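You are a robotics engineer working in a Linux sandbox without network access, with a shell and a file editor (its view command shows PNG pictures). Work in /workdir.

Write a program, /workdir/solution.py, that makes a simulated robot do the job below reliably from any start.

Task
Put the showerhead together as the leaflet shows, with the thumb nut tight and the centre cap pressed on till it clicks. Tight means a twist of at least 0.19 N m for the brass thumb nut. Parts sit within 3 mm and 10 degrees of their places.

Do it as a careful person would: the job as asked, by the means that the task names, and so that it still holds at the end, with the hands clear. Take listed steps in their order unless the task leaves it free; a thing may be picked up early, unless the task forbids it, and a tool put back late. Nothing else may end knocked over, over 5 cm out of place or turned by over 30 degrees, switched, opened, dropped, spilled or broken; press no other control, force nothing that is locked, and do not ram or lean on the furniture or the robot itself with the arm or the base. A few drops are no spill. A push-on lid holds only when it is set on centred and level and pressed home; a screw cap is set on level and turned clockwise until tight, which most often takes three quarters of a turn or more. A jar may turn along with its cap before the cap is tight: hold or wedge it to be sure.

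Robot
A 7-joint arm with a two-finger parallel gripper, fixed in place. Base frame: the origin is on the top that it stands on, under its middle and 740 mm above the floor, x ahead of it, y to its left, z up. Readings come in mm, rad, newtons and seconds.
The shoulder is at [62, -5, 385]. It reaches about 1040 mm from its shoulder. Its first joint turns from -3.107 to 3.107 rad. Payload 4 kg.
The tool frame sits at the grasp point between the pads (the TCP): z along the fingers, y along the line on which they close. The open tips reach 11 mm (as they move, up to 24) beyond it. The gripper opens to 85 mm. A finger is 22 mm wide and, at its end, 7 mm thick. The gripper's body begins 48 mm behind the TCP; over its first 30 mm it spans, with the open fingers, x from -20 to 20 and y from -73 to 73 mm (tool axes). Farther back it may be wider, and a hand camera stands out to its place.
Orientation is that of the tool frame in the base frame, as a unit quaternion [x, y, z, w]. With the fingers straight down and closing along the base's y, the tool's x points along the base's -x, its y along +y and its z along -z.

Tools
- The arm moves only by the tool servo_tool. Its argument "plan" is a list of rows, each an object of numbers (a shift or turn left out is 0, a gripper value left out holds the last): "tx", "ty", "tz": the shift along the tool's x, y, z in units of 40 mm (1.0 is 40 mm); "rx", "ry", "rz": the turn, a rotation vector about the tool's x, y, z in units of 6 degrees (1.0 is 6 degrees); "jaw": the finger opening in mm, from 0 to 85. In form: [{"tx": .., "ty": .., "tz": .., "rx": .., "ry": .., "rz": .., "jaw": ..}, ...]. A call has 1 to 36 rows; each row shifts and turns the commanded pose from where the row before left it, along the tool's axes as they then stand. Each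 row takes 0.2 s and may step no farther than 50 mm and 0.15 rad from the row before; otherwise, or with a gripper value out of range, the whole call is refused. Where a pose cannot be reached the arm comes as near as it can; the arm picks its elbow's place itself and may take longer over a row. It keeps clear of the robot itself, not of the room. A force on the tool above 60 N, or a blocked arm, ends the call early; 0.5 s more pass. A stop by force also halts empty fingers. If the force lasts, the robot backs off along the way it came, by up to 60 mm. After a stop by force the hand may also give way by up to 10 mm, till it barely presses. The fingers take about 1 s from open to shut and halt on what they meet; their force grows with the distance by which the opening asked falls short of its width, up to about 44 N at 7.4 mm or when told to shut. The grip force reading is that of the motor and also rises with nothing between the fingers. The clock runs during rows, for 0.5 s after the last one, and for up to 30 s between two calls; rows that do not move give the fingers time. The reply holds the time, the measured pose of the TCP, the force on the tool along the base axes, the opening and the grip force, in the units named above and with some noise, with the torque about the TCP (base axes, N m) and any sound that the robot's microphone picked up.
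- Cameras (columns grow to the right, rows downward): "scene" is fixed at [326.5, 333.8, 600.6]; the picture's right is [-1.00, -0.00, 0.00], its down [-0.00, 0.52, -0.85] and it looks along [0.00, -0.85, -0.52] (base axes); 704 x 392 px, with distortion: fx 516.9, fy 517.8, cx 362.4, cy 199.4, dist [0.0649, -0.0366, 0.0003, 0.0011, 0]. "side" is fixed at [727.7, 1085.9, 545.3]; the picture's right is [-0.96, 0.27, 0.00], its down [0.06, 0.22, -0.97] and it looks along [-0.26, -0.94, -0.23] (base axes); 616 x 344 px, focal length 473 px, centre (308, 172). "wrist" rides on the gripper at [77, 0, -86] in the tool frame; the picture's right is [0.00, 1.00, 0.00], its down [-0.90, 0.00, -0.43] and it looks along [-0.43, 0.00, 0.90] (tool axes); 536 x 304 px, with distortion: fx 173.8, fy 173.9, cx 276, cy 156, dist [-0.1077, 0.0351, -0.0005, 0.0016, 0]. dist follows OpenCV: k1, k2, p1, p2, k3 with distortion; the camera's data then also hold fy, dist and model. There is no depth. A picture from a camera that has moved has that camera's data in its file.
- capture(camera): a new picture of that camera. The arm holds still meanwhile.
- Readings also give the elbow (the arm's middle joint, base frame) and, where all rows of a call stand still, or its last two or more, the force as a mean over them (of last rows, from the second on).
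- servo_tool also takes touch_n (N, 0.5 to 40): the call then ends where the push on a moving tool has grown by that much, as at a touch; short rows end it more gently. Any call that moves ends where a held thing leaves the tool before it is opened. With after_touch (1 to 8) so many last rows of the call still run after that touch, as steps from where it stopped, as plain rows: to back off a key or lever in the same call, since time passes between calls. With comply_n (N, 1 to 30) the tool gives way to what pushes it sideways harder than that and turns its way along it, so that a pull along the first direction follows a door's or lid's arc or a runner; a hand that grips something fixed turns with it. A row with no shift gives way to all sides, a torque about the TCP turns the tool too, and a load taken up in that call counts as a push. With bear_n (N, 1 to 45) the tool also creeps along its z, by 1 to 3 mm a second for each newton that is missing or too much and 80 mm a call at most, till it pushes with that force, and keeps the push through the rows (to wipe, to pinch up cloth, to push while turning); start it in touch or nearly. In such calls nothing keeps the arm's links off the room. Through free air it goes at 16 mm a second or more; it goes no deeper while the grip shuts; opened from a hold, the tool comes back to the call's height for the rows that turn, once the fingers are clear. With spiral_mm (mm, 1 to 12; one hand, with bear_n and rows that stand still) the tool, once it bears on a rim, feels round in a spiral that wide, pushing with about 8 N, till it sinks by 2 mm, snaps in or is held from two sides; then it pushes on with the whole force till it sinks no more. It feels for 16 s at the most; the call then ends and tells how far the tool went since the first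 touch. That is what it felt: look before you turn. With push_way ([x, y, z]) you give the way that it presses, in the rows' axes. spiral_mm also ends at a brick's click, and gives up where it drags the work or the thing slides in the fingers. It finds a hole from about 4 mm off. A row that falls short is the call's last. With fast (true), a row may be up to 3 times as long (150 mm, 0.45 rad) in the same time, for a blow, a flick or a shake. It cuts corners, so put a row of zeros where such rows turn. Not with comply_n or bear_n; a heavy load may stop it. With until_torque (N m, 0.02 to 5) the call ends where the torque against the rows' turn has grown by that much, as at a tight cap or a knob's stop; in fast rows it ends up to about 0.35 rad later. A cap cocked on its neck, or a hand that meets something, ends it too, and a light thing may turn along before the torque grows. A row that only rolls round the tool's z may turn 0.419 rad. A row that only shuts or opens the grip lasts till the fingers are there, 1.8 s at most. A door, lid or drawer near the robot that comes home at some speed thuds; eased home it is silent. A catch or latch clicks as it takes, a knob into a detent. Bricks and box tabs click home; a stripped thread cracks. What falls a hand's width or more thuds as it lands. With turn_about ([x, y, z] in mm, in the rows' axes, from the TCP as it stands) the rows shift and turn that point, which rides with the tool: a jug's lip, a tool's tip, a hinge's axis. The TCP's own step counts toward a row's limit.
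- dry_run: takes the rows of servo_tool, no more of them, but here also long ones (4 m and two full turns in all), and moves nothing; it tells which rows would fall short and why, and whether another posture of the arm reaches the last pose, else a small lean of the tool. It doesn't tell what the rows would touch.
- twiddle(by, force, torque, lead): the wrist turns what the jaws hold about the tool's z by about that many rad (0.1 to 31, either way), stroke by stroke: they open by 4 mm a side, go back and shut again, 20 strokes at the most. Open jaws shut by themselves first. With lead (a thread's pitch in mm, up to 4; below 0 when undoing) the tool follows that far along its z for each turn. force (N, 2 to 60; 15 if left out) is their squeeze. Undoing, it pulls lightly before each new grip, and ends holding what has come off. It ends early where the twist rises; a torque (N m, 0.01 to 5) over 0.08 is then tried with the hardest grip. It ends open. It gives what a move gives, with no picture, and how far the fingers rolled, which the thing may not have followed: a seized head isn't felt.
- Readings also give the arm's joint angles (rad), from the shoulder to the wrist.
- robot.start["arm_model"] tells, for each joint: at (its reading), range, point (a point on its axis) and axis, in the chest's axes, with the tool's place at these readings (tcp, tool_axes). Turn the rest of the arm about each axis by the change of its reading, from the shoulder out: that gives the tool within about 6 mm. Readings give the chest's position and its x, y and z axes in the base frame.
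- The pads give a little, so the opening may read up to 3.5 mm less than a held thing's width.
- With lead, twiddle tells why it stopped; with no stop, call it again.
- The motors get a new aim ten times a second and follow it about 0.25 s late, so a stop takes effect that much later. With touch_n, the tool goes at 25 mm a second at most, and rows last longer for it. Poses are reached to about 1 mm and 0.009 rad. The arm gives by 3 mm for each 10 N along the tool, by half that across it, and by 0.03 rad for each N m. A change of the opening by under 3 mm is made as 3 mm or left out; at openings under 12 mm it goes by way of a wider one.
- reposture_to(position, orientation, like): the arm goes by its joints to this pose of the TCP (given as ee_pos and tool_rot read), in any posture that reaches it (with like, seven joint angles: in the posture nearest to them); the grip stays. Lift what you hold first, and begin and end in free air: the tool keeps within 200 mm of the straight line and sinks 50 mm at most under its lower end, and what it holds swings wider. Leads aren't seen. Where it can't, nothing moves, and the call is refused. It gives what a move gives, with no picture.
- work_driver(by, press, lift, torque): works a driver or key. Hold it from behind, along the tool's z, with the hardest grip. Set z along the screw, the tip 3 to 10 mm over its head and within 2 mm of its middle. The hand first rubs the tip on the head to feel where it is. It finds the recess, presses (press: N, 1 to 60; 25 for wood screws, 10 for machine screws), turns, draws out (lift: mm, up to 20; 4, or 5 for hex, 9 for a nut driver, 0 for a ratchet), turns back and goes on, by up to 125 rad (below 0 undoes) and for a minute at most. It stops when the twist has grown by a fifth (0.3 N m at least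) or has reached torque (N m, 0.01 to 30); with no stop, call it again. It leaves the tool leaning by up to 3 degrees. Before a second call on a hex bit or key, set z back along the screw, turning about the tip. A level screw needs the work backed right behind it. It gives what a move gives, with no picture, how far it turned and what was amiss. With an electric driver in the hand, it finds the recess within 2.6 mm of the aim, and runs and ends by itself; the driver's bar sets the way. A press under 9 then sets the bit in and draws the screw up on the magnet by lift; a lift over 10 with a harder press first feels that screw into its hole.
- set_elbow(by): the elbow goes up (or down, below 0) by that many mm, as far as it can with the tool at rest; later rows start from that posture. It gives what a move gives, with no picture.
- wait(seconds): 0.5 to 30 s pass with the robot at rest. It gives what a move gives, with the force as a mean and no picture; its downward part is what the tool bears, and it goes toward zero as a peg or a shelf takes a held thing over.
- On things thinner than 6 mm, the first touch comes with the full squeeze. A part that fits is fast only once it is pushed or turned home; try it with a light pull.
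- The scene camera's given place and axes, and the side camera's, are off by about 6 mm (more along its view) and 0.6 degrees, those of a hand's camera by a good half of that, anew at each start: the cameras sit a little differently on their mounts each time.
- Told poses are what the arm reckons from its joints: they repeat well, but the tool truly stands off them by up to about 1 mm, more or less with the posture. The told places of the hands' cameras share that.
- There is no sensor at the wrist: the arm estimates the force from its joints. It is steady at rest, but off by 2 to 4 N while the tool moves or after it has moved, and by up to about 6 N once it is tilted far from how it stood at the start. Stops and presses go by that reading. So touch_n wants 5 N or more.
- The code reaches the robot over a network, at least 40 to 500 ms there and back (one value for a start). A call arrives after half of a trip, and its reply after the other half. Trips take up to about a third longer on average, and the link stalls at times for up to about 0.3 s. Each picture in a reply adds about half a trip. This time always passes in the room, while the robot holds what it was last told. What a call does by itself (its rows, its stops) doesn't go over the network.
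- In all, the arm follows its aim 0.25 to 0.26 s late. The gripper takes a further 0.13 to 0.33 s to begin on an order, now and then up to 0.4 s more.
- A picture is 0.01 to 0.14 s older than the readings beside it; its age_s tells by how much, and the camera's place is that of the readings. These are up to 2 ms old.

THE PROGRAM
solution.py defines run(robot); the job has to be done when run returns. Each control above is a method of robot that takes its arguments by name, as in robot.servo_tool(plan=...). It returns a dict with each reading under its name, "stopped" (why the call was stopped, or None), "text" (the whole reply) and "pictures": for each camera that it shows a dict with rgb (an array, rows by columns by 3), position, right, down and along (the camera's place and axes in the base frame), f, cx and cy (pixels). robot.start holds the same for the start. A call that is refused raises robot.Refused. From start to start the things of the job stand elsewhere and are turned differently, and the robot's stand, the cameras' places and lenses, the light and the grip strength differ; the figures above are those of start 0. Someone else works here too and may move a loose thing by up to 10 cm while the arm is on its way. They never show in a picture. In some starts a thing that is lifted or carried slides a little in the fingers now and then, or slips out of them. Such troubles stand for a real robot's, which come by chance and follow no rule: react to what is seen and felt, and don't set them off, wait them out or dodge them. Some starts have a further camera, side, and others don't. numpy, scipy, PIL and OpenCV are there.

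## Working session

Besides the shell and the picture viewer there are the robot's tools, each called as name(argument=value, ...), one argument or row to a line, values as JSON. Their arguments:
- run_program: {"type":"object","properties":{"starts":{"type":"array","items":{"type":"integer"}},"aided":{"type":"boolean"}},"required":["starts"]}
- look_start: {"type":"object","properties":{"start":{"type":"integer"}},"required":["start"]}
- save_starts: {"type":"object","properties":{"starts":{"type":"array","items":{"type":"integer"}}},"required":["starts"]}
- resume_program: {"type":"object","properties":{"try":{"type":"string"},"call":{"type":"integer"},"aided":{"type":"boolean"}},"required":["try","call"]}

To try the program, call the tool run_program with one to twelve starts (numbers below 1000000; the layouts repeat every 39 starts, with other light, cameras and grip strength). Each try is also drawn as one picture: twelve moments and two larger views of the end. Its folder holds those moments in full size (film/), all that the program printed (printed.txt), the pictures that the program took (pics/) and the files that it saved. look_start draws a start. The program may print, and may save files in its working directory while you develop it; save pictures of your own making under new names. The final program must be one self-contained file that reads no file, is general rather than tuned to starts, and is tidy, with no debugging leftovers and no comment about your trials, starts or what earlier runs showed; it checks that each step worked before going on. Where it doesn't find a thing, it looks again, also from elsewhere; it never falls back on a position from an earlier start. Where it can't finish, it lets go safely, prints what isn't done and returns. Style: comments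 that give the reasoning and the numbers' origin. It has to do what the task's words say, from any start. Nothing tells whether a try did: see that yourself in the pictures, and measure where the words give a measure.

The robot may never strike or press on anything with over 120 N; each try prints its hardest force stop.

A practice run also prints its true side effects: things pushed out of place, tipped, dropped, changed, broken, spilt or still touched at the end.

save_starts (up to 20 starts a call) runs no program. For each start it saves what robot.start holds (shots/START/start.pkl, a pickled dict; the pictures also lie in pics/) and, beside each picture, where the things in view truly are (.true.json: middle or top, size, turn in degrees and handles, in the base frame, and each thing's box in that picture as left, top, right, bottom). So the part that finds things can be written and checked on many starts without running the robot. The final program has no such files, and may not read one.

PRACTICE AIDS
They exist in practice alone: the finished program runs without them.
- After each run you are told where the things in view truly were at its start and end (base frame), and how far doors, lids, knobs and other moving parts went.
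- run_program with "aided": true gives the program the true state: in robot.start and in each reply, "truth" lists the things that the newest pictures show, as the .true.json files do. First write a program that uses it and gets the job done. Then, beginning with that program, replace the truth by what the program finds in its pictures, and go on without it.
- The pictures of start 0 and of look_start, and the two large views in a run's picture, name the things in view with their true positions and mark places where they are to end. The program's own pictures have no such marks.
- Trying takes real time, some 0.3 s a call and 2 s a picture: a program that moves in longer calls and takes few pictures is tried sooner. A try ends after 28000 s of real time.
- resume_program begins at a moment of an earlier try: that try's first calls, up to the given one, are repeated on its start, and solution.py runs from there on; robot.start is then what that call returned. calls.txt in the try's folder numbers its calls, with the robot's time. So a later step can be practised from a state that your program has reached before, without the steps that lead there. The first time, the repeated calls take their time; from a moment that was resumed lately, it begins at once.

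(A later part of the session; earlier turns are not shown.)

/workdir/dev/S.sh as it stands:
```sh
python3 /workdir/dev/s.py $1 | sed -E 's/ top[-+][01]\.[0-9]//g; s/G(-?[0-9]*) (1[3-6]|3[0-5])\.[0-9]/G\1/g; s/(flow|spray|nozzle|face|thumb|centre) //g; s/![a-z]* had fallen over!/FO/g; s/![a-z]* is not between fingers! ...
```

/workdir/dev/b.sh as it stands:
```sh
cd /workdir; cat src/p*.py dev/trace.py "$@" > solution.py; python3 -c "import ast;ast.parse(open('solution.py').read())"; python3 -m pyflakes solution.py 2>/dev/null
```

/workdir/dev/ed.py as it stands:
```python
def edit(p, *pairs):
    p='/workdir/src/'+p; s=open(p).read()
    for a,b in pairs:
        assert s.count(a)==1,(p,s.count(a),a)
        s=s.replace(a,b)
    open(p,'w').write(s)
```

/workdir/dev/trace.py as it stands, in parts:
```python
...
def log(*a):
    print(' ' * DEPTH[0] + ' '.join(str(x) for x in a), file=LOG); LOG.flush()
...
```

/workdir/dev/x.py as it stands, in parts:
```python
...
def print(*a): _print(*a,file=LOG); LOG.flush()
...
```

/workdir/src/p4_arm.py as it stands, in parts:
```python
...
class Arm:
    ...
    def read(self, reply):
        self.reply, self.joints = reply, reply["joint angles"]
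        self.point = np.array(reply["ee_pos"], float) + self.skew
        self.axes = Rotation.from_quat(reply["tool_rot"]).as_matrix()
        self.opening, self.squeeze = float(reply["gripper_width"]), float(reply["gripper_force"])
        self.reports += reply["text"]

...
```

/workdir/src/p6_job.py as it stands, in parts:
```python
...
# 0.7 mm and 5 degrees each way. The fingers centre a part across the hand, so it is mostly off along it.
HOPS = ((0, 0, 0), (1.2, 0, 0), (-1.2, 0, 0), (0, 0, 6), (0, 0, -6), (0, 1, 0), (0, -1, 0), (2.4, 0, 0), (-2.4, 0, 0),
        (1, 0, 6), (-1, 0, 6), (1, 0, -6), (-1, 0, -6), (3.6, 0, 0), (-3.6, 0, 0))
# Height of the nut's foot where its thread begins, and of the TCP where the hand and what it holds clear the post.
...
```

run_program(
  starts=[181,182,183,184,185,186,187,188,189,190,191,192],
)

```text
start 181: the program ran to its end; ended at 713 s after 326 calls; force stops 0; side effects: none; picture: runs/070_start181/film.png
truly, at the start (base frame, mm): green flow limiter middle [277.0, -797.0, 10.0], turned -149.0 degrees; black seal middle [297.0, -614.0, 20.0], turned 143.0 degrees; orange rotor middle [351.0, -394.0, 5.0], turned 178.0 degrees; white spray chamber middle [198.0, -321.0, 11.0], turned -46.0 degrees; blue nozzle mat middle [359.0, -661.0, 25.0], turned 163.0 degrees; chrome face plate middle [421.0, -709.0, 22.0], turned 128.0 degrees; brass thumb nut middle [43.0, -427.0, 5.0], turned -56.0 degrees; white centre cap middle [-20.0, -439.0, 7.0], turned -150.0 degrees; oak peg board middle [359.0, -661.0, 13.0], turned 143.0 degrees
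truly, at the end (base frame, mm): green flow limiter middle [197.0, -498.0, 41.0], turned -64.0 degrees; black seal middle [212.0, -495.0, 39.0], turned -86.0 degrees; orange rotor middle [213.0, -495.0, 55.0], turned 158.0 degrees; white spray chamber middle [212.0, -495.0, 53.0], turned -57.0 degrees; blue nozzle mat middle [212.0, -495.0, 68.0], turned -175.0 degrees; chrome face plate middle [212.0, -495.0, 70.0], turned 96.0 degrees; brass thumb nut middle [212.0, -495.0, 77.0], turned -47.0 degrees; white centre cap middle [212.0, -495.0, 90.0], turned -92.0 degrees; oak peg board middle [359.0, -661.0, 13.0], turned 143.0 degrees; leaflet middle [-1.0, -759.0, 133.0], turned 125.0 degrees
The showerhead is put together.

start 182: the program ran to its end; ended at 894 s after 442 calls; force stops 0; side effects: none; picture: runs/070_start182/film.png
truly, at the start (base frame, mm): green flow limiter middle [337.0, -532.0, 10.0], turned -148.0 degrees; black seal middle [314.0, -616.0, 20.0], turned 136.0 degrees; orange rotor middle [390.0, -425.0, 5.0], turned 25.0 degrees; white spray chamber middle [204.0, -406.0, 11.0], turned 76.0 degrees; blue nozzle mat middle [370.0, -671.0, 25.0], turned 156.0 degrees; chrome face plate middle [426.0, -725.0, 22.0], turned 121.0 degrees; brass thumb nut middle [59.0, -277.0, 5.0], turned 175.0 degrees; white centre cap middle [23.0, -430.0, 7.0], turned 108.0 degrees
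truly, at the end (base frame, mm): 
The showerhead is put together.

start 183: the program ran to its end; ended at 727 s after 399 calls; force stops 0; side effects: none; picture: runs/070_start183/film.png
truly, at the start (base frame, mm): green flow limiter middle [120.0, -337.0, 10.0], turned 174.0 degrees; black seal middle [369.0, -517.0, 20.0], turned 112.0 degrees; orange rotor middle [263.0, -230.0, 5.0], turned 169.0 degrees; white spray chamber middle [147.0, -241.0, 11.0], turned 170.0 degrees; blue nozzle mat middle [399.0, -589.0, 25.0], turned 132.0 degrees; chrome face plate middle [429.0, -661.0, 22.0], turned 97.0 degrees; brass thumb nut middle [296.0, -164.0, 5.0], turned -143.0 degrees; white centre cap middle [3.0, -249.0, 7.0], turned 161.0 degrees; leaflet middle [-43.0, -562.0, 133.0], turned 143.0 degrees
truly, at the end (base frame, mm): green flow limiter middle [233.0, -392.0, 41.0], turned -34.0 degrees; black seal middle [248.0, -389.0, 39.0], turned 151.0 degrees; orange rotor middle [248.0, -389.0, 55.0], turned 164.0 degrees; white spray chamber middle [247.0, -389.0, 53.0], turned 173.0 degrees; blue nozzle mat middle [248.0, -389.0, 68.0], turned 96.0 degrees; chrome face plate middle [248.0, -389.0, 70.0], turned 96.0 degrees; brass thumb nut middle [248.0, -389.0, 77.0], turned 153.0 degrees; white centre cap middle [248.0, -389.0, 90.0], turned -160.0 degrees; leaflet middle [-43.0, -562.0, 133.0], turned 143.0 degrees; oak peg board middle [399.0, -589.0, 13.0], turned 112.0 degrees
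The showerhead is put together.

start 184: the program ran to its end; ended at 621 s after 326 calls; force stops 0; side effects: none; picture: runs/070_start184/film.png
truly, at the start (base frame, mm): green flow limiter middle [253.0, -300.0, 10.0], turned -87.0 degrees; black seal middle [340.0, -461.0, 20.0], turned 110.0 degrees; orange rotor middle [197.0, -339.0, 5.0], turned -64.0 degrees; white spray chamber middle [66.0, -271.0, 11.0], turned -61.0 degrees; blue nozzle mat middle [366.0, -535.0, 25.0], turned 130.0 degrees; chrome face plate middle [393.0, -608.0, 22.0], turned 95.0 degrees; brass thumb nut middle [132.0, -525.0, 5.0], turned -20.0 degrees; white centre cap middle [81.0, -509.0, 7.0], turned 120.0 degrees; leaflet middle [56.0, -705.0, 133.0], turned 129.0 degrees; oak peg board middle [366.0, -535.0, 13.0], turned 110.0 degrees
truly, at the end (base frame, mm): green flow limiter middle [197.0, -427.0, 41.0], turned 164.0 degrees; black seal middle [212.0, -424.0, 39.0], turned -134.0 degrees; orange rotor middle [212.0, -424.0, 55.0], turned -104.0 degrees; white spray chamber middle [212.0, -425.0, 53.0], turned -41.0 degrees; blue nozzle mat middle [212.0, -424.0, 68.0], turned 98.0 degrees; chrome face plate middle [212.0, -424.0, 70.0], turned 96.0 degrees; brass thumb nut middle [212.0, -424.0, 77.0], turned -45.0 degrees; white centre cap middle [212.0, -424.0, 90.0], turned 122.0 degrees; oak peg board middle [366.0, -535.0, 13.0], turned 110.0 degrees; leaflet middle [56.0, -705.0, 133.0], turned 129.0 degrees
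The showerhead is put together.

start 185: the program ran to its end; ended at 711 s after 413 calls; force stops 0; side effects: none; picture: runs/070_start185/film.png
truly, at the start (base frame, mm): green flow limiter middle [349.0, -396.0, 10.0], turned 15.0 degrees; black seal middle [288.0, -530.0, 20.0], turned 146.0 degrees; orange rotor middle [126.0, -467.0, 5.0], turned 42.0 degrees; white spray chamber middle [-113.0, -337.0, 11.0], turned -89.0 degrees; blue nozzle mat middle [353.0, -573.0, 25.0], turned 166.0 degrees; chrome face plate middle [418.0, -616.0, 22.0], turned 131.0 degrees; brass thumb nut middle [153.0, -252.0, 5.0], turned 80.0 degrees; white centre cap middle [70.0, -294.0, 7.0], turned -52.0 degrees; leaflet middle [32.0, -581.0, 133.0], turned 132.0 degrees; oak peg board middle [353.0, -573.0, 13.0], turned 146.0 degrees
truly, at the end (base frame, mm): green flow limiter middle [197.0, -356.0, 41.0], turned -97.0 degrees; black seal middle [212.0, -353.0, 39.0], turned -123.0 degrees; orange rotor middle [212.0, -354.0, 55.0], turned -22.0 degrees; white spray chamber middle [212.0, -354.0, 53.0], turned 36.0 degrees; blue nozzle mat middle [212.0, -354.0, 68.0], turned -174.0 degrees; chrome face plate middle [212.0, -354.0, 70.0], turned 96.0 degrees; brass thumb nut middle [212.0, -354.0, 77.0], turned 18.0 degrees; white centre cap middle [212.0, -354.0, 90.0], turned -34.0 degrees; leaflet middle [32.0, -581.0, 133.0], turned 132.0 degrees; oak peg board middle [353.0, -573.0, 13.0], turned 146.0 degrees
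The showerhead is put together.

start 186: the program ran to its end; ended at 1039 s after 552 calls; force stops 0; side effects: none; picture: runs/070_start186/film.png
truly, at the start (base frame, mm): green flow limiter middle [276.0, 625.0, 10.0], turned -56.0 degrees; black seal middle [85.0, 414.0, 20.0], turned 52.0 degrees; orange rotor middle [306.0, 393.0, 5.0], turned 94.0 degrees; white spray chamber middle [371.0, 472.0, 11.0], turned -42.0 degrees; blue nozzle mat middle [36.0, 353.0, 25.0], turned 72.0 degrees; chrome face plate middle [-12.0, 292.0, 22.0], turned 37.0 degrees; brass thumb nut middle [408.0, 720.0, 5.0], turned 132.0 degrees; white centre cap middle [284.0, 760.0, 7.0], turned 120.0 degrees; oak peg board middle [36.0, 353.0, 13.0], turned 52.0 degrees; leaflet middle [-92.0, 611.0, 133.0], turned 62.0 degrees
truly, at the end (base frame, mm): green flow limiter middle [209.0, 511.0, 41.0], turned -36.0 degrees; black seal middle [212.0, 495.0, 39.0], turned 66.0 degrees; orange rotor middle [212.0, 495.0, 55.0], turned 90.0 degrees; white spray chamber middle [212.0, 495.0, 53.0], turned -25.0 degrees; blue nozzle mat middle [212.0, 495.0, 68.0], turned 6.0 degrees; chrome face plate middle [212.0, 495.0, 70.0], turned 5.0 degrees; brass thumb nut middle [212.0, 495.0, 77.0], turned 93.0 degrees; white centre cap middle [212.0, 495.0, 90.0], turned 120.0 degrees; oak peg board middle [36.0, 353.0, 13.0], turned 52.0 degrees; leaflet middle [-92.0, 611.0, 133.0], turned 62.0 degrees
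The showerhead is put together.

start 187: the program ran to its end; ended at 662 s after 366 calls; force stops 0; side effects: none; picture: runs/070_start187/film.png
truly, at the start (base frame, mm): green flow limiter middle [190.0, -365.0, 10.0], turned 101.0 degrees; black seal middle [252.0, -620.0, 20.0], turned 165.0 degrees; orange rotor middle [483.0, -495.0, 5.0], turned -137.0 degrees; white spray chamber middle [14.0, -400.0, 11.0], turned 150.0 degrees; blue nozzle mat middle [327.0, -640.0, 25.0], turned -175.0 degrees; chrome face plate middle [403.0, -659.0, 22.0], turned 150.0 degrees; brass thumb nut middle [435.0, -404.0, 5.0], turned 152.0 degrees; white centre cap middle [270.0, -326.0, 7.0], turned -127.0 degrees; leaflet middle [45.0, -693.0, 133.0], turned 129.0 degrees; oak peg board middle [327.0, -640.0, 13.0], turned 165.0 degrees
truly, at the end (base frame, mm): green flow limiter middle [303.0, -463.0, 41.0], turned 67.0 degrees; black seal middle [318.0, -459.0, 39.0], turned -114.0 degrees; orange rotor middle [319.0, -460.0, 55.0], turned -140.0 degrees; white spray chamber middle [319.0, -460.0, 53.0], turned 164.0 degrees; blue nozzle mat middle [318.0, -459.0, 68.0], turned -172.0 degrees; chrome face plate middle [319.0, -460.0, 70.0], turned -173.0 degrees; brass thumb nut middle [318.0, -459.0, 77.0], turned 113.0 degrees; white centre cap middle [318.0, -459.0, 90.0], turned -133.0 degrees; oak peg board middle [327.0, -640.0, 13.0], turned 165.0 degrees; leaflet middle [45.0, -693.0, 133.0], turned 129.0 degrees
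The showerhead is put together.

start 188: the program ran to its end; ended at 673 s after 334 calls; force stops 0; side effects: none; picture: runs/070_start188/film.png
truly, at the start (base frame, mm): green flow limiter middle [298.0, -352.0, 10.0], turned 150.0 degrees; black seal middle [254.0, -693.0, 20.0], turned 156.0 degrees; orange rotor middle [380.0, -452.0, 5.0], turned -53.0 degrees; white spray chamber middle [118.0, -427.0, 11.0], turned -146.0 degrees; blue nozzle mat middle [325.0, -725.0, 25.0], turned 176.0 degrees; chrome face plate middle [396.0, -757.0, 22.0], turned 141.0 degrees; brass thumb nut middle [65.0, -334.0, 5.0], turned 51.0 degrees; white centre cap middle [194.0, -449.0, 7.0], turned 91.0 degrees; leaflet middle [43.0, -760.0, 133.0], turned 141.0 degrees; kitchen roll middle [-431.0, -432.0, 115.0], turned 135.0 degrees
truly, at the end (base frame, mm): green flow limiter middle [232.0, -533.0, 41.0], turned 33.0 degrees; black seal middle [247.0, -531.0, 39.0], turned -120.0 degrees; orange rotor middle [248.0, -531.0, 55.0], turned -54.0 degrees; white spray chamber middle [247.0, -530.0, 53.0], turned -85.0 degrees; blue nozzle mat middle [248.0, -530.0, 68.0], turned -172.0 degrees; chrome face plate middle [247.0, -530.0, 70.0], turned 97.0 degrees; brass thumb nut middle [248.0, -530.0, 77.0], turned 33.0 degrees; white centre cap middle [248.0, -530.0, 90.0], turned 10.0 degrees; oak peg board middle [325.0, -725.0, 13.0], turned 156.0 degrees; leaflet middle [43.0, -760.0, 133.0], turned 141.0 degrees
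The showerhead is put together.

start 189: the program ran to its end; ended at 700 s after 334 calls; force stops 0; side effects: none; picture: runs/070_start189/film.png
truly, at the start (base frame, mm): green flow limiter middle [335.0, -584.0, 10.0], turned -71.0 degrees; black seal middle [224.0, -677.0, 20.0], turned 135.0 degrees; orange rotor middle [364.0, -668.0, 5.0], turned 70.0 degrees; white spray chamber middle [316.0, -505.0, 11.0], turned 45.0 degrees; blue nozzle mat middle [280.0, -732.0, 25.0], turned 155.0 degrees; chrome face plate middle [335.0, -787.0, 22.0], turned 120.0 degrees; brass thumb nut middle [216.0, -353.0, 5.0], turned 35.0 degrees; white centre cap middle [26.0, -433.0, 7.0], turned -127.0 degrees; leaflet middle [0.0, -768.0, 133.0], turned 152.0 degrees; oak peg board middle [280.0, -732.0, 13.0], turned 135.0 degrees
truly, at the end (base frame, mm): green flow limiter middle [162.0, -533.0, 41.0], turned 146.0 degrees; black seal middle [177.0, -530.0, 39.0], turned 160.0 degrees; orange rotor middle [177.0, -530.0, 55.0], turned 60.0 degrees; white spray chamber middle [177.0, -530.0, 53.0], turned 34.0 degrees; blue nozzle mat middle [177.0, -530.0, 68.0], turned -171.0 degrees; chrome face plate middle [177.0, -530.0, 70.0], turned 98.0 degrees; brass thumb nut middle [177.0, -530.0, 77.0], turned 2.0 degrees; white centre cap middle [177.0, -530.0, 90.0], turned -77.0 degrees; oak peg board middle [280.0, -732.0, 13.0], turned 135.0 degrees; leaflet middle [0.0, -768.0, 133.0], turned 152.0 degrees
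The showerhead is put together.

start 190: the program ran to its end; ended at 780 s after 435 calls; force stops 0; side effects: none; picture: runs/070_start190/film.png
truly, at the start (base frame, mm): green flow limiter middle [522.0, 255.0, 10.0], turned -128.0 degrees; black seal middle [583.0, 115.0, 20.0], turned 153.0 degrees; orange rotor middle [850.0, 85.0, 5.0], turned 95.0 degrees; white spray chamber middle [348.0, 210.0, 11.0], turned 172.0 degrees; blue nozzle mat middle [653.0, 80.0, 25.0], turned 173.0 degrees; chrome face plate middle [723.0, 45.0, 22.0], turned 138.0 degrees; brass thumb nut middle [408.0, 326.0, 5.0], turned -139.0 degrees; white centre cap middle [280.0, 122.0, 7.0], turned 98.0 degrees; leaflet middle [411.0, -176.0, 133.0], turned -170.0 degrees
truly, at the end (base frame, mm): green flow limiter middle [441.0, 137.0, 41.0], turned 101.0 degrees; black seal middle [450.0, 150.0, 39.0], turned 125.0 degrees; orange rotor middle [450.0, 150.0, 55.0], turned 121.0 degrees; white spray chamber middle [450.0, 150.0, 53.0], turned 171.0 degrees; blue nozzle mat middle [450.0, 150.0, 68.0], turned 146.0 degrees; chrome face plate middle [450.0, 150.0, 70.0], turned 141.0 degrees; brass thumb nut middle [450.0, 150.0, 77.0], turned 165.0 degrees; white centre cap middle [450.0, 150.0, 90.0], turned 95.0 degrees; leaflet middle [411.0, -176.0, 133.0], turned -170.0 degrees; oak peg board middle [656.0, 77.0, 13.0], turned 154.0 degrees
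The showerhead is put together.

start 191: the program ran to its end; ended at 623 s after 337 calls; force stops 0; side effects: none; picture: runs/070_start191/film.png
truly, at the start (base frame, mm): green flow limiter middle [167.0, -416.0, 10.0], turned -63.0 degrees; black seal middle [310.0, -660.0, 20.0], turned 114.0 degrees; orange rotor middle [374.0, -441.0, 5.0], turned 133.0 degrees; white spray chamber middle [-4.0, -455.0, 11.0], turned 25.0 degrees; blue nozzle mat middle [341.0, -731.0, 25.0], turned 134.0 degrees; chrome face plate middle [373.0, -803.0, 22.0], turned 99.0 degrees; brass thumb nut middle [82.0, -429.0, 5.0], turned 81.0 degrees; white centre cap middle [27.0, -388.0, 7.0], turned -155.0 degrees; leaflet middle [6.0, -781.0, 133.0], turned 155.0 degrees
truly, at the end (base frame, mm): green flow limiter middle [162.0, -533.0, 41.0], turned 175.0 degrees; black seal middle [177.0, -530.0, 39.0], turned -126.0 degrees; orange rotor middle [177.0, -531.0, 55.0], turned 103.0 degrees; white spray chamber middle [176.0, -530.0, 53.0], turned 60.0 degrees; blue nozzle mat middle [177.0, -530.0, 68.0], turned 99.0 degrees; chrome face plate middle [177.0, -530.0, 70.0], turned 98.0 degrees; brass thumb nut middle [177.0, -530.0, 77.0], turned 94.0 degrees; white centre cap middle [177.0, -530.0, 90.0], turned -140.0 degrees; leaflet middle [6.0, -781.0, 133.0], turned 155.0 degrees; oak peg board middle [341.0, -731.0, 13.0], turned 114.0 degrees
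The showerhead is put together.

start 192: the program ran to its end; ended at 613 s after 328 calls; force stops 0; side effects: none; picture: runs/070_start192/film.png
truly, at the start (base frame, mm): green flow limiter middle [390.0, -764.0, 10.0], turned 65.0 degrees; black seal middle [228.0, -614.0, 20.0], turned 132.0 degrees; orange rotor middle [132.0, -356.0, 5.0], turned 149.0 degrees; white spray chamber middle [298.0, -439.0, 11.0], turned 99.0 degrees; blue nozzle mat middle [280.0, -672.0, 25.0], turned 152.0 degrees; chrome face plate middle [333.0, -729.0, 22.0], turned 117.0 degrees; brass thumb nut middle [199.0, -368.0, 5.0], turned 42.0 degrees; white centre cap middle [-137.0, -469.0, 7.0], turned -168.0 degrees; leaflet middle [67.0, -731.0, 133.0], turned 144.0 degrees; oak peg board middle [280.0, -672.0, 13.0], turned 132.0 degrees
truly, at the end (base frame, mm): black seal middle [176.0, -459.0, 39.0], turned 162.0 degrees; orange rotor middle [177.0, -460.0, 55.0], turned 104.0 degrees; white spray chamber middle [177.0, -460.0, 53.0], turned 59.0 degrees; blue nozzle mat middle [177.0, -460.0, 68.0], turned 98.0 degrees; chrome face plate middle [177.0, -460.0, 70.0], turned 98.0 degrees; brass thumb nut middle [177.0, -460.0, 77.0], turned -24.0 degrees; white centre cap middle [177.0, -460.0, 90.0], turned -121.0 degrees; oak peg board middle [280.0, -672.0, 13.0], turned 132.0 degrees; leaflet middle [67.0, -731.0, 133.0], turned 144.0 degrees
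The showerhead is put together.
```

```bash
cd /workdir; sh dev/S.sh 070 620; tail -12 runs/070_start182/log.txt | cut -c1-200
```

```text
== 070_start181 The showerhead is put together.
   limi: G20 31.3 | seal: G 37.0 | roto: G 50.1 | cham: G 43.0 | mat: G4 63.9 | plat: G16 68.2 | nut: G 79.5 screwT | cap: G <snap> 82.8 82.6
== 070_start182 The showerhead is put together.
   limi: G LEFT#30 ! tool)! G FO G-38 FO G 32.4 | seal: G 36.7 | roto: G 50.0 | cham: G 43.0 | mat: G8 69.4 70.0 63.9 | plat: G20 68.9 | nut: G <thud> LEFT#244 ! tool)! G 79.3 screwT | cap: REPOS G 83.9 <snap> 79.5
== 070_start183 The showerhead is put together.
   limi: G 32.4 | seal: G 40.3 top+4.6 | roto: G 49.9 | cham: G-4 43.2 | mat: G 64.5 | plat: G8 69.3 | nut: G 79.5 screwT | cap: REPOS G-4 <snap> 82.7 79.3
== 070_start184 The showerhead is put together.
   limi: G 33.1 | seal: G 36.7 | roto: G 49.9 | cham: G-4 45.0 44.9 42.5 | mat: G 64.0 | plat: G 67.9 | nut: G 79.3 screwT | cap: G 83.8 <snap> 82.6
== 070_start185 The showerhead is put together.
   limi: G 32.2 | seal: G 36.7 | roto: G 49.0 | cham: G 51.7 53.1 43.0 | mat: G 68.8 68.7 64.5 | plat: G 68.4 | nut: G-4 78.7 screwT | cap: G NB G-8 <snap> 83.2 78.4
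== 070_start186 The showerhead is put together.
   limi: G 33.3 | seal: G 37.7 | roto: G 49.7 | cham: G 43.0 | mat: G 64.1 | plat: G 68.8 | nut: G16 NB G24 <thud> LEFT#384 ! tool)! G 78.5 screwT | cap: G16 <snap> 82.8 79.4
== 070_start187 The showerhead is put together.
   limi: G NB G 32.2 | seal: G 37.5 | roto: G MOVED G 49.9 | cham: G 42.7 | mat: G 69.9 69.9 63.8 | plat: G8 68.1 | nut: G 79.4 screwT | cap: G 84.1 <snap> 82.5
== 070_start188 The showerhead is put together.
   limi: G 33.3 | seal: G4 38.9 | roto: G 49.7 | cham: G 43.3 | mat: G12 64.8 | plat: G20 69.1 | nut: G 79.2 screwT | cap: G 84.1 <snap> 83.1
== 070_start189 The showerhead is put together.
   limi: G 32.9 | seal: G 36.4 | roto: G4 47.2 | cham: G 43.1 | mat: G12 64.2 | plat: G24 68.0 | nut: G 79.5 screwT | cap: G <snap> 82.9 79.0
== 070_start190 The showerhead is put together.
   limi: G 32.4 | seal: G 37.5 LEFT#66 ! tool)! G -16.5 G -16.3 G -5.5 G 37.0 | roto: G16 49.3 | cham: G 43.1 | mat: G 69.2 69.7 68.8 69.9 70.0 69.9 69.5 69.9 70.1 70.1 64.9 | plat: G 68.0 | nut: G 79.3 screwT | cap: G-4 <snap> 82.6 80.0
== 070_start191 The showerhead is put together.
   limi: G 32.9 | seal: G 36.8 | roto: G MOVED G 50.0 | cham: G 42.2 | mat: G12 64.2 | plat: G28 69.0 | nut: G 79.3 screwT | cap: G <snap> 82.9 82.9
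== 070_start192 The showerhead is put together.
   limi: G20 31.5 | seal: G 36.8 | roto: G 50.2 | cham: G 42.7 | mat: G 69.3 69.6 63.6 | plat: G12 69.6 | nut: G 79.3 screwT | cap: G 84.1 <snap> 82.8
  > hover [ 248.74 -530.71   96.2 ] 0 0.00 
   #436 t884 servo11 [ 249.   -530.66  129.9 ] F [-0.4  0.5  0.3] Tz -0.12 w 0.0 g 20.3 J3 -0.27 J7 1.20 e642   
  < hover P([ 248.74 -530.71  120.59],10,0)
  #437 t886 servo6 [ 248.9  -530.36  119.9 ] F [-2.5  8.2 21.5] Tz -0.24 w 0.0 g 15.2 J3 -0.26 J7 1.20 e638 {'touch_n': 25.0}  
  #438 t887 servo1 [ 248.8  -530.26  134.  ] F [ 1.7  1.2 -0.2] Tz -0.24 w 0.0 g 20.3 J3 -0.27 J7 1.20 e645   
 < feel_top -0.69
> put_down 
 #439 t888 servo1 [ 249.2  -530.36  150.3 ] F [-0.2  1.5 -0.1] Tz -0.15 w 0.0 g 20.7 J3 -0.28 J7 1.21 e653   
#440 t891 servo6 [ 249.1  -529.86  308.9 ] F [1.1 1.1 0.9] Tz -0.19 w 0.0 g 20.2 J3 -0.34 J7 1.25 e708   
#441 t894 servo11 [ 222.4  -459.16  149.7 ] F [0.8 1.  0.9] Tz -0.01 w 85.2 g 0.0 J3 0.05 J7 0.04 e697   
#442 shot55 wrist 
END [ 248.74 -530.71    0.  ] 3.316495402301747 [ 3.37  0.39  0.57 -0.01  0.   -0.  ] [ 76.85   0.   -85.69] [ 1.   -0.17  0.  ]
```

View /workdir/runs/070_start182/film.png

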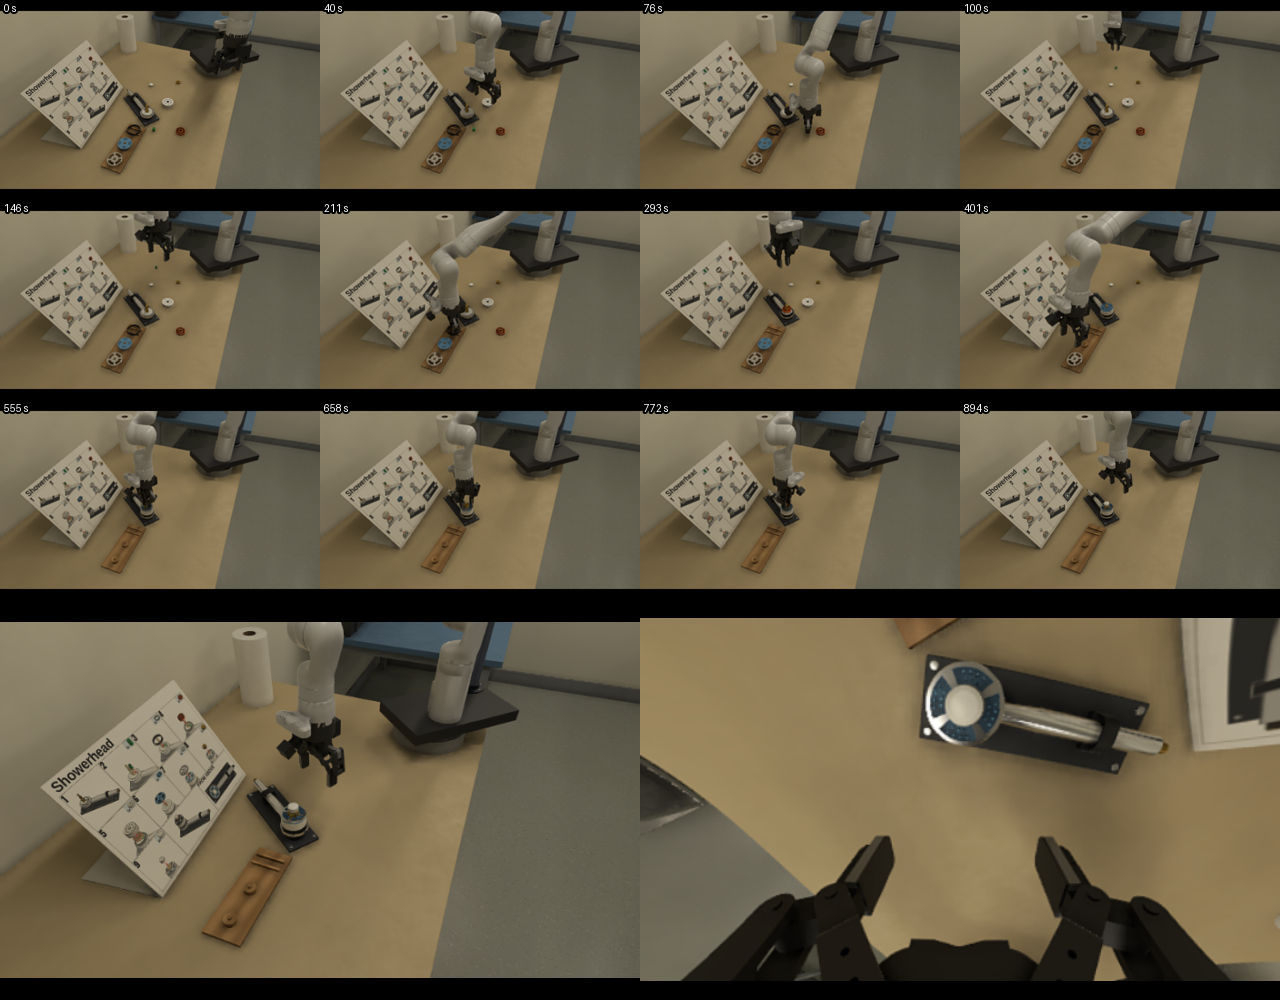

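```bash
cd /workdir && awk '/> fit seal/,/> fit rotor/' runs/070_start190/log.txt | grep -v "< fit_part\|< spot\|shot\|hover\|begin_part\|placing_yaw" | sed -E 's/ Tz [-0-9.]+//; s/ J3.* e[0-9]+//' | cut -c1-170 | sed -n '9,135p'
```

```text
    #44 t83 servo5 [507.48  97.92 149.6 ] F [-0.8 -0.6  0.5] w 85.2 g 0.1   
   < close_in [view,0.66,[583.  114.5  21.6]]
  < locate [[582.48 115.29  20.  ],[0. 0. 1.],[view,view]]
  < choose_grip P([582.48 115.29  41.  ],30,0)
  #46 t84 servo3 [582.37 115.42 149.8 ] F [-0.2  0.1 -0.7] w 27.3 g 0.9   
  #47 t85 servo2 [582.37 114.92  85.5 ] F [-0.9 -0.2 -0.1] w 24.3 g 0.0   
  > grip seal [582.48 115.29  16.  ] P([582.48 115.29  41.  ],30,0) 
   #49 t86 servo1 [583.45 115.23  71.2 ] F [ 0.  -1.1 -0.1] w 24.3 g 0.2   
   #50 t88 servo7 [582.25 115.03  41.3 ] F [0.7 0.9 0. ] w 24.3 g 0.2 {'touch_n': 8.0}  
   #51 t94 servo3 [582.25 114.93  41.5 ] F [ 0.6  1.1 -0.3] w 37.2 g 0.0   
   #52 t96 servo3 [581.65 114.43  56.3 ] F [ 1.5  0.5 -1.5] w 37.2 g 0.0 {'touch_n': 25.0}  foot 30.8
 > bring 
  #53 t97 servo3 [581.75 114.93 123.6 ] F [ 0.6 -0.6 -0.9] w 37.2 g 0.3   
  #54 t99 servo5 [448.95 149.63 123.6 ] F [ 0.   0.3 -0.1] w 39.3 g 0.0   
 > lower 
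  > feel_down [449.46 150.38  35.  ] 7.25 
   #55 t100 servo1 [449.25 150.43 123.9 ] F [-0.1  0.5 -0.3] w 39.3 g 0.2   
   #56 t104 servo18 [448.65 150.63  63.  ] F [0.  0.1 2.1] w 34.8 g 0.9 {'touch_n': 8.0} ["stopped in row 18: touch; the commanded pose now lies on the row's line, as far
  < feel_down 2.50
  > release 
   #57 t105 servo1 [449.65 150.23  64.  ] F [ 0.4  0.3 -1.3] w 37.5 g 0.2   
   #58 t107 servo3 [449.65 150.23  64.  ] F [ 0.4  0.3 -1.2] w 25.5 g 0.1   
   #59 t108 servo3 [449.15 150.53  78.7 ] F [ 1.4  0.3 -1.2] w 25.5 g 0.0   
   #60 t109 servo2 [448.95 150.23 129.5 ] F [ 0.9  0.5 -0.5] w 25.5 g 0.0   
 > feel_top seal 10.00 
   #61 t111 servo7 [449.15 150.23 129.5 ] F [-0.1  0.7  0.6] w 47.7 g 0.0   
  #62 t116 servo20 [449.95 150.53  60.7 ] F [ 0.1 -0.9  2.7] w 47.7 g 1.0 {'touch_n': 10.0} ["stopped in row 20: touch; the commanded pose now lies on the row's line, as 
  #63 t117 servo3 [448.85 150.13 135.6 ] F [ 0.5  0.6 -1. ] w 47.7 g 0.0   
   #64 t120 servo13 [449.95 150.63 129.5 ] F [ 0.1 -0.2 -0.2] w 47.7 g 0.1   
  #65 t125 servo20 [450.65 150.43  57.2 ] F [ 1.9  0.7 -0.5] w 48.9 g 18.1 {'touch_n': 10.0} ["stopped in row 20: touch; the commanded pose now lies on the row's line, as
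  #66 t126 servo3 [449.45 150.33 112.9 ] F [0.1 0.1 0. ] w 46.8 g 0.4  ['stopped in row 3: the held thing left the tool; c=m'] 
 !  feel_top Miss('the arm was stopped (stopped in row 3: the held thing left the tool; the commanded pose is now the measured one)')
 > put_down 
  #67 t127 servo2 [449.25 150.83 150.3 ] F [ 0.4  1.4 -0.2] w 46.8 g 0.2   
 > seems_home seal view 
  > newcomer seal view 
   #68 t129 servo6 [449.75 150.13 310.1 ] F [ 0.7  0.1 -1.2] w 46.8 g 0.0   
   #69 t130 servo2 [377.45 122.73 309.  ] F [ 0.6 -1.2 -0.6] w 85.2 g 0.0   
  < newcomer [[542.13 125.46   0.  ],1.17,0.59]
 < seems_home False
 > clear_body seal view 
  > newcomer seal view 
   #71 t131 servo1 [378.16 123.43 309.8 ] F [ 0.3 -1.5 -1.1] w 85.2 g 0.0   
  < newcomer [[542.28 124.37   0.  ],1.24,0.57]
  < choose_grip P([542.28 124.37  25.01],-20,0)
  #73 t134 servo6 [542.65 124.41 149.3 ] F [ 1.  -0.2 -0.6] w 24.3 g 0.1   
  #74 t134 servo1 [542.05 123.71 130.4 ] F [1.4 0.3 0.1] w 24.3 g 0.1   
  > grip seal [542.28 124.37   0.  ] P([542.28 124.37  25.01],-20,0) {'clear': np.float64(104.99326010303166)}
   #75 t135 servo1 [542.15 123.71 130.8 ] F [1.4 0.2 0. ] w 24.3 g 0.1   
   #76 t140 servo22 [542.75 124.11  39.6 ] F [0.5 1.4 1. ] w 24.3 g 0.1 {'touch_n': 8.0} ["stopped in row 22: touch; the commanded pose now lies on the row's line, as far
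   #77 t141 servo1 [542.65 124.21  39.7 ] F [0.8 1.2 0.7] w 24.3 g 0.2   
   #78 t143 servo3 [542.95 124.41  39.5 ] F [0.6 1.5 1.5] w 39.3 g 0.1   
   #79 t144 servo3 [542.25 124.41  54.1 ] F [ 0.4  1.5 -1.4] w 38.4 g 0.0 {'touch_n': 25.0}  foot 14.6
  !  grip Miss('the seal sits askew in the fingers')
  > put_down 
   > set_down [620. 260.   0.] -0.79 140.00 
    #80 t146 servo3 [542.35 123.71 140.1 ] F [-0.3 -0.5 -0.9] w 38.4 g 0.0   
    #81 t148 servo7 [620.25 259.81 138.7 ] F [-0.3  0.1  0.4] w 38.4 g 0.1   
    #82 t155 servo32 [621.25 259.91  23.  ] F [-0.1  0.5  1.1] w 38.4 g 0.1 {'touch_n': 6.0} ["stopped in row 32: touch; the commanded pose now lies on the row's line, as
    > release 
     #83 t156 servo1 [620.95 259.91  23.8 ] F [0.1 0.8 0.2] w 38.4 g 0.0   
     #84 t158 servo3 [620.95 259.91  23.9 ] F [0.2 0.8 0.5] w 26.4 g 0.1   
     #85 t159 servo3 [620.15 259.61  38.8 ] F [ 0.1  1.2 -0.3] w 26.4 g 0.1   
     #86 t160 servo4 [620.35 260.11 129.4 ] F [0.8 0.6 0.2] w 26.4 g 0.2   
   #87 t161 servo1 [620.35 259.31 149.5 ] F [ 1.3 -0.1  0.7] w 26.4 g 0.1   
  > newcomer seal view 
   #88 t163 servo6 [620.75 259.71 310.1 ] F [ 0.6 -0.6 -0.1] w 26.4 g 0.0   
   #89 t165 servo9 [377.65 123.31 309.8 ] F [ 1.8  0.1 -1.1] w 85.2 g 0.1   
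  < newcomer [[540.93 125.42   0.  ],1.14,0.61]
  < choose_grip P([540.93 125.42  25.01],-30,0)
  #91 t168 servo7 [541.06 125.42 150.5 ] F [ 0.1 -0.2  0.1] w 23.7 g 0.0   
  #92 t169 servo1 [540.66 126.32 130.3 ] F [ 0.7 -0.2 -0.7] w 23.7 g 0.1   
  > grip seal [540.93 125.42   0.  ] P([540.93 125.42  25.01],-30,0) {'clear': np.float64(104.99326010303166)}
   #93 t170 servo1 [540.86 125.62 130.  ] F [ 0.9 -0.5 -0.5] w 23.7 g 0.0   
   #94 t174 servo21 [540.76 125.22  38.5 ] F [0.3 0.1 0.2] w 23.7 g 0.6 {'touch_n': 8.0} ["stopped in row 21: touch; the commanded pose now lies on the row's line, as far
   #95 t175 servo1 [540.86 125.22  38.6 ] F [ 0.3  0.1 -0.1] w 23.7 g 0.2   
   #96 t177 servo3 [541.16 125.32  39.1 ] F [ 0.7 -0.1  1.5] w 38.4 g 0.0   
   #97 t178 servo3 [541.06 125.22  53.3 ] F [-0.1 -0.3 -0.6] w 38.4 g 0.2 {'touch_n': 25.0}  foot 14.2
  !  grip Miss('the seal sits askew in the fingers')
  > put_down 
   > set_down [620. 260.   0.] -0.79 140.00 
    #98 t180 servo3 [540.56 125.82 140.3 ] F [1.4 0.4 0.1] w 38.4 g 0.0   
    #99 t182 servo7 [619.86 260.22 138.9 ] F [-0.3 -0.8  0.8] w 38.4 g 0.0   
    #100 t189 servo32 [620.86 260.12  22.8 ] F [-1.1 -0.7  0.6] w 38.4 g 0.0 {'touch_n': 6.0} ["stopped in row 32: touch; the commanded pose now lies on the row's line, a
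    > release 
     #101 t190 servo1 [620.26 259.92  24.1 ] F [-0.8 -0.8 -0.6] w 38.4 g 0.0   
     #102 t192 servo3 [620.26 260.12  24.2 ] F [-0.8 -0.8 -0.7] w 26.4 g 0.0   
     #103 t193 servo3 [620.16 260.02  39.3 ] F [-0.2 -0.1 -1.5] w 26.4 g 0.0   
     #104 t194 servo4 [619.56 259.72 130.1 ] F [-0.5 -0.9 -0.6] w 26.4 g 0.0   
   #105 t195 servo1 [620.86 260.12 150.  ] F [-0.3 -0.4 -0.6] w 26.4 g 0.0   
  > newcomer seal view 
   #106 t197 servo6 [619.86 260.22 310.1 ] F [ 0.1 -1.2 -0.2] w 26.4 g 0.0   
   #107 t199 servo9 [377.76 122.72 310.3 ] F [ 0.6 -0.5  0.3] w 85.2 g 0.0   
  < newcomer [[539.4  123.52   0.  ],1.20,0.67]
  < choose_grip P([539.4  123.52  25.01],-20,0)
  #109 t202 servo6 [539.86 122.92 149.2 ] F [ 0.6  0.2 -1.2] w 23.7 g 0.0   
  #110 t202 servo1 [538.96 123.72 130.3 ] F [ 0.3 -0.4 -1.3] w 23.7 g 0.0   
  > grip seal [539.4  123.52   0.  ] P([539.4  123.52  25.01],-20,0) {'clear': np.float64(104.99326010303166)}
   #111 t203 servo1 [538.96 123.62 130.2 ] F [ 0.4 -0.6 -1.2] w 23.7 g 0.1   
   #112 t208 servo22 [539.36 123.82  36.2 ] F [-0.1  1.4  1.8] w 24.0 g 0.1 {'touch_n': 8.0} ["stopped in row 22: touch; the commanded pose now lies on the row's line, as
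   #113 t209 servo1 [539.36 123.82  36.2 ] F [0.  1.5 1.5] w 24.0 g 0.3   
   #114 t211 servo3 [539.66 123.72  36.2 ] F [0.2 1.4 2.4] w 38.7 g 0.0   
   #115 t212 servo3 [538.66 123.52  50.6 ] F [ 0.1  2.  -0.1] w 38.4 g 0.1 {'touch_n': 25.0}  foot 14.4
  !  grip Miss('the seal sits askew in the fingers')
  > put_down 
   > set_down [620. 260.   0.] -0.79 140.00 
    #116 t214 servo3 [539.46 123.52 139.7 ] F [-0.1  0.7 -0.6] w 38.4 g 0.1   
    #117 t216 servo7 [620.36 260.62 139.5 ] F [-1.2  0.2  0.1] w 38.4 g 0.1   
    #118 t222 servo33 [620.86 259.92  30.7 ] F [-0.6 -0.8  2. ] w 38.1 g 0.0 {'touch_n': 6.0} ["stopped in row 31: touch; the commanded pose now lies on the row's line, a
    > release 
     #119 t223 servo1 [620.26 260.12  31.7 ] F [-0.8 -0.8  0.7] w 38.1 g 0.0   
     #120 t225 servo3 [620.26 260.12  31.9 ] F [-0.8 -0.8  1. ] w 26.1 g 0.0   
     #121 t226 servo3 [619.86 259.92  46.8 ] F [-0.5 -1.1 -0.1] w 26.1 g 0.0   
     #122 t227 servo3 [620.26 260.02 130.  ] F [ 1.  -0.8 -1.1] w 26.1 g 0.1   
   #123 t228 servo1 [619.36 259.62 149.  ] F [ 1.2 -0.8 -2. ] w 26.1 g 0.1   
  > newcomer seal view 
   #124 t230 servo6 [619.36 260.02 310.1 ] F [-0.8 -0.2 -1.2] w 26.1 g 0.2   
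   #125 t232 servo9 [377.36 123.02 310.3 ] F [-0.1  0.2  0.5] w 85.2 g 0.1   
 < clear_body True
 > fetch seal 
  > locate seal 
   #127 t235 servo8 [648.1  273.13 309.8 ] F [ 1.7 -0.5  0.5] w 85.2 g 0.1   
   > close_in seal [638.23 243.08   5.6 ] 
    #129 t237 servo5 [566.91 212.85 149.9 ] F [ 0.1  0.6 -0.7] w 85.2 g 0.0   
   < close_in [view,0.83,[636.73 241.58   5.6 ]]
  < locate [[637.34 243.09   4.  ],[0. 0. 1.],[view,view]]
  < choose_grip P([637.34 243.09  25.01],75,0)
```

```bash
cd /workdir && cat > dev/t65.py <<'EOF'
import glob,re,sys,collections
runs=sys.argv[1:]
C=collections.defaultdict(list)
for d in sorted(glob.glob('runs/0[5-9][0-9]_start*')):
    if d[5:8] not in runs: continue
    try: L=open(d+'/log.txt').read().split('\n')
    except: continue
    part=None;n=None
    for l in L:
        if l.startswith('> fit '): part=l[6:].strip()
        if l.startswith('  > feel_down'): n=0
        elif n is not None and 'touch_n' in l: n+=1
        elif l.startswith('  < feel_down') or l.startswith('  !  feel_down'):
            C[part].append((n,d[5:])); n=None
for p,v in C.items():
    print(p,sorted(collections.Counter(n for n,_ in v).items()),[d for n,d in v if n>3])
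EOF
python3 dev/t65.py 054 057 063 064 065 067 069 070
```

```text
flow limiter [(1, 100), (2, 2), (5, 5), (9, 1)] ['067_start152', '067_start152', '067_start152', '067_start152', '067_start152', '067_start152']
seal [(1, 100)] []
rotor [(1, 79), (3, 13), (6, 1), (10, 1)] ['064_start148', '065_start158']
spray chamber [(1, 79), (3, 13), (7, 1)] ['054_start102']
nozzle mat [(1, 52), (2, 1), (3, 36), (5, 1), (7, 1), (9, 1), (11, 1)] ['054_start109', '057_start122', '067_start170', '070_start190']
face plate [(1, 88), (3, 5)] []
thumb nut [(1, 91), (3, 2), (9, 1)] ['057_start119']
centre cap [(1, 90), (3, 3)] []
```

```bash
cd /workdir && python3 - <<'EOF'
exec(open('dev/ed.py').read())
edit('p6_job.py',("""HOPS = ((0, 0, 0), (1.2, 0, 0), (-1.2, 0, 0), (0, 0, 6), (0, 0, -6), (0, 1, 0), (0, -1, 0), (2.4, 0, 0), (-2.4, 0, 0),
        (1, 0, 6), (-1, 0, 6), (1, 0, -6), (-1, 0, -6), (3.6, 0, 0), (-3.6, 0, 0))""",
"""HOPS = ((0, 0, 0), (-1.2, 0, 0), (1.2, 0, 0), (0, 0, 6), (0, 0, -6), (0, 1, 0), (0, -1, 0), (-2.4, 0, 0), (2.4, 0, 0),
        (-1, 0, 6), (-1, 0, -6), (1, 0, 6), (1, 0, -6), (-3.6, 0, 0), (3.6, 0, 0))"""))
EOF
sh dev/b.sh; awk '/> fit nozzle/,/> fit face/' runs/070_start190/log.txt | awk '/> grip/,/< feel_down/' | grep -v "shot" | sed -E 's/ J3.* e[0-9]+//; s/\["stopped.*"\]//' | cut -c1-170
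```

```text
  > grip nozzle mat [655.24  78.08  20.  ] P([655.24  78.08  38.18],10,0) 
   #211 t366 servo2 [655.01  78.38  68.1 ] F [ 0.3 -1.1 -0.2] Tz 0.14 w 71.1 g 0.1   
   #212 t368 servo6 [654.81  77.98  37.5 ] F [-0.2 -1.5  0.9] Tz 0.24 w 71.1 g 0.0 {'touch_n': 8.0}  
   #213 t370 servo3 [655.21  78.08  38.1 ] F [-0.4 -1.   0.8] Tz 0.18 w 57.6 g 33.7   
   #214 t371 servo3 [654.71  77.68  52.6 ] F [ 0.3 -0.3 -1.1] Tz -0.12 w 57.6 g 34.4 {'touch_n': 25.0}  foot 34.5
  < quarter_heading [-0.07,0.88]
 > bring 
  < placing_yaw 5.92
  #215 t372 servo3 [654.51  78.08 116.6 ] F [ 1.   0.  -0.7] Tz -0.06 w 57.6 g 34.5   
  #216 t374 servo8 [449.51 150.28 116.9 ] F [ 0.6 -0.5 -0.1] Tz 0.03 w 57.6 g 34.2   
 > lower 
  < placing_yaw 5.92
  > feel_down [449.46 150.38  64.  ] 5.92 
   #217 t375 servo1 [449.51 150.48 116.5 ] F [ 0.7 -0.3 -0.4] Tz 0.02 w 57.6 g 34.5   
   #218 t378 servo11 [449.11 150.68  87.3 ] F [ 0.2 -1.2  1.3] Tz 0.15 w 57.6 g 34.1 {'touch_n': 16.0}  foot 69.2
   #219 t379 servo1 [449.11 150.68  89.4 ] F [ 0.1 -1.1  0.2] Tz -0.12 w 57.6 g 33.4   
   #220 t380 servo1 [450.11 150.48  89.3 ] F [-0.3 -0.2  0.7] Tz -0.05 w 57.6 g 34.4   
   #221 t381 servo4 [450.21 150.48  87.8 ] F [-0.2 -0.5  1.2] Tz 0.03 w 57.6 g 34.4 {'touch_n': 16.0}  foot 69.7
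   #222 t382 servo1 [450.01 150.18  89.4 ] F [-1.3  0.2 -1.4] Tz -0.02 w 57.6 g 34.6   
   #223 t383 servo1 [448.61 151.18  89.4 ] F [ 1.  -1.1  0.1] Tz 0.03 w 57.6 g 34.6   
   #224 t384 servo4 [448.71 150.88  86.9 ] F [ 1.3 -1.7 -0.7] Tz 0.01 w 57.6 g 34.5 {'touch_n': 16.0}  foot 68.8
   #225 t385 servo1 [448.71 151.18  89.1 ] F [ 1.8 -1.2 -0.7] Tz 0.0 w 57.6 g 34.4   
   #226 t386 servo1 [449.81 150.38  88.8 ] F [ 0.  -1.1 -0.5] Tz 0.04 w 57.6 g 34.6   
   #227 t388 servo4 [450.01 150.48  88.  ] F [-0.3 -1.   0.9] Tz 0.08 w 57.6 g 34.6 {'touch_n': 16.0}  foot 69.9
   #228 t388 servo1 [449.81 150.48  90.  ] F [ 0.2 -1.  -1. ] Tz -0.01 w 57.6 g 33.9   
   #229 t389 servo2 [449.31 151.08  89.5 ] F [ 1.3 -1.9  0.6] Tz -0.02 w 57.6 g 34.2   
   #230 t391 servo4 [449.91 150.48  88.1 ] F [ 1.4 -2.   1.6] Tz 0.06 w 57.6 g 34.6 {'touch_n': 16.0}  foot 70.0
   #231 t392 servo1 [449.71 150.58  90.  ] F [ 1.3 -1.6  0.1] Tz -0.1 w 57.6 g 34.2   
   #232 t392 servo1 [449.91 150.98  90.  ] F [ 1.3 -2.9  0.3] Tz 0.0 w 57.6 g 34.9   
   #233 t394 servo4 [449.81 151.08  88.  ] F [ 0.5 -1.5  1.4] Tz 0.06 w 57.6 g 34.3 {'touch_n': 16.0}  foot 69.9
   #234 t395 servo1 [449.81 151.08  90.2 ] F [ 0.9 -1.6 -0.6] Tz -0.05 w 57.6 g 34.2   
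   #235 t396 servo1 [449.31 149.98  89.9 ] F [ 1.8 -0.9 -0.1] Tz 0.04 w 57.6 g 34.4   
   #236 t397 servo4 [449.11 149.68  87.6 ] F [ 0.8 -1.2  1.3] Tz 0.08 w 57.6 g 34.3 {'touch_n': 16.0}  foot 69.5
   #237 t398 servo1 [448.81 149.68  89.6 ] F [ 1.4 -0.9  0. ] Tz -0.06 w 57.6 g 34.3   
   #238 t399 servo1 [449.81 150.18  89.3 ] F [-1.7 -0.2  1.1] Tz -0.05 w 57.6 g 34.4   
   #239 t400 servo4 [450.31 150.68  88.  ] F [-1.5  0.6  2. ] Tz 0.02 w 57.6 g 34.2 {'touch_n': 16.0}  foot 69.9
   #240 t401 servo1 [450.31 150.58  88.2 ] F [-1.6  1.8 -1.6] Tz 0.01 w 57.6 g 33.8   
   #241 t402 servo1 [447.51 150.68  90.  ] F [ 1.5 -2.2  0.4] Tz 0.08 w 57.6 g 34.0   
   #242 t403 servo4 [448.01 151.58  88.2 ] F [ 1.5 -2.7  2.8] Tz 0.11 w 57.6 g 34.2 {'touch_n': 16.0}  foot 70.1
   #243 t404 servo1 [447.81 151.28  88.7 ] F [ 3.5 -1.9 -0.3] Tz 0.03 w 57.6 g 34.4   
   #244 t405 servo1 [450.11 150.68  89.4 ] F [ 0.   0.5 -1.2] Tz 0.04 w 57.6 g 34.2   
   #245 t406 servo4 [450.21 150.78  88.2 ] F [-0.4 -0.7  0.8] Tz 0.09 w 57.6 g 34.2 {'touch_n': 16.0}  foot 70.1
   #246 t407 servo1 [450.11 150.98  89.2 ] F [-0.4  0.3 -1.1] Tz 0.0 w 57.6 g 34.4   
   #247 t408 servo1 [448.81 150.78  89.6 ] F [ 1.2 -1.1 -0.4] Tz 0.05 w 57.6 g 34.4   
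   #248 t410 servo4 [448.51 150.18  83.  ] F [ 0.7 -1.2  1.6] Tz 0.12 w 57.6 g 33.8 {'touch_n': 16.0}  foot 64.9
  < feel_down 0.90
```

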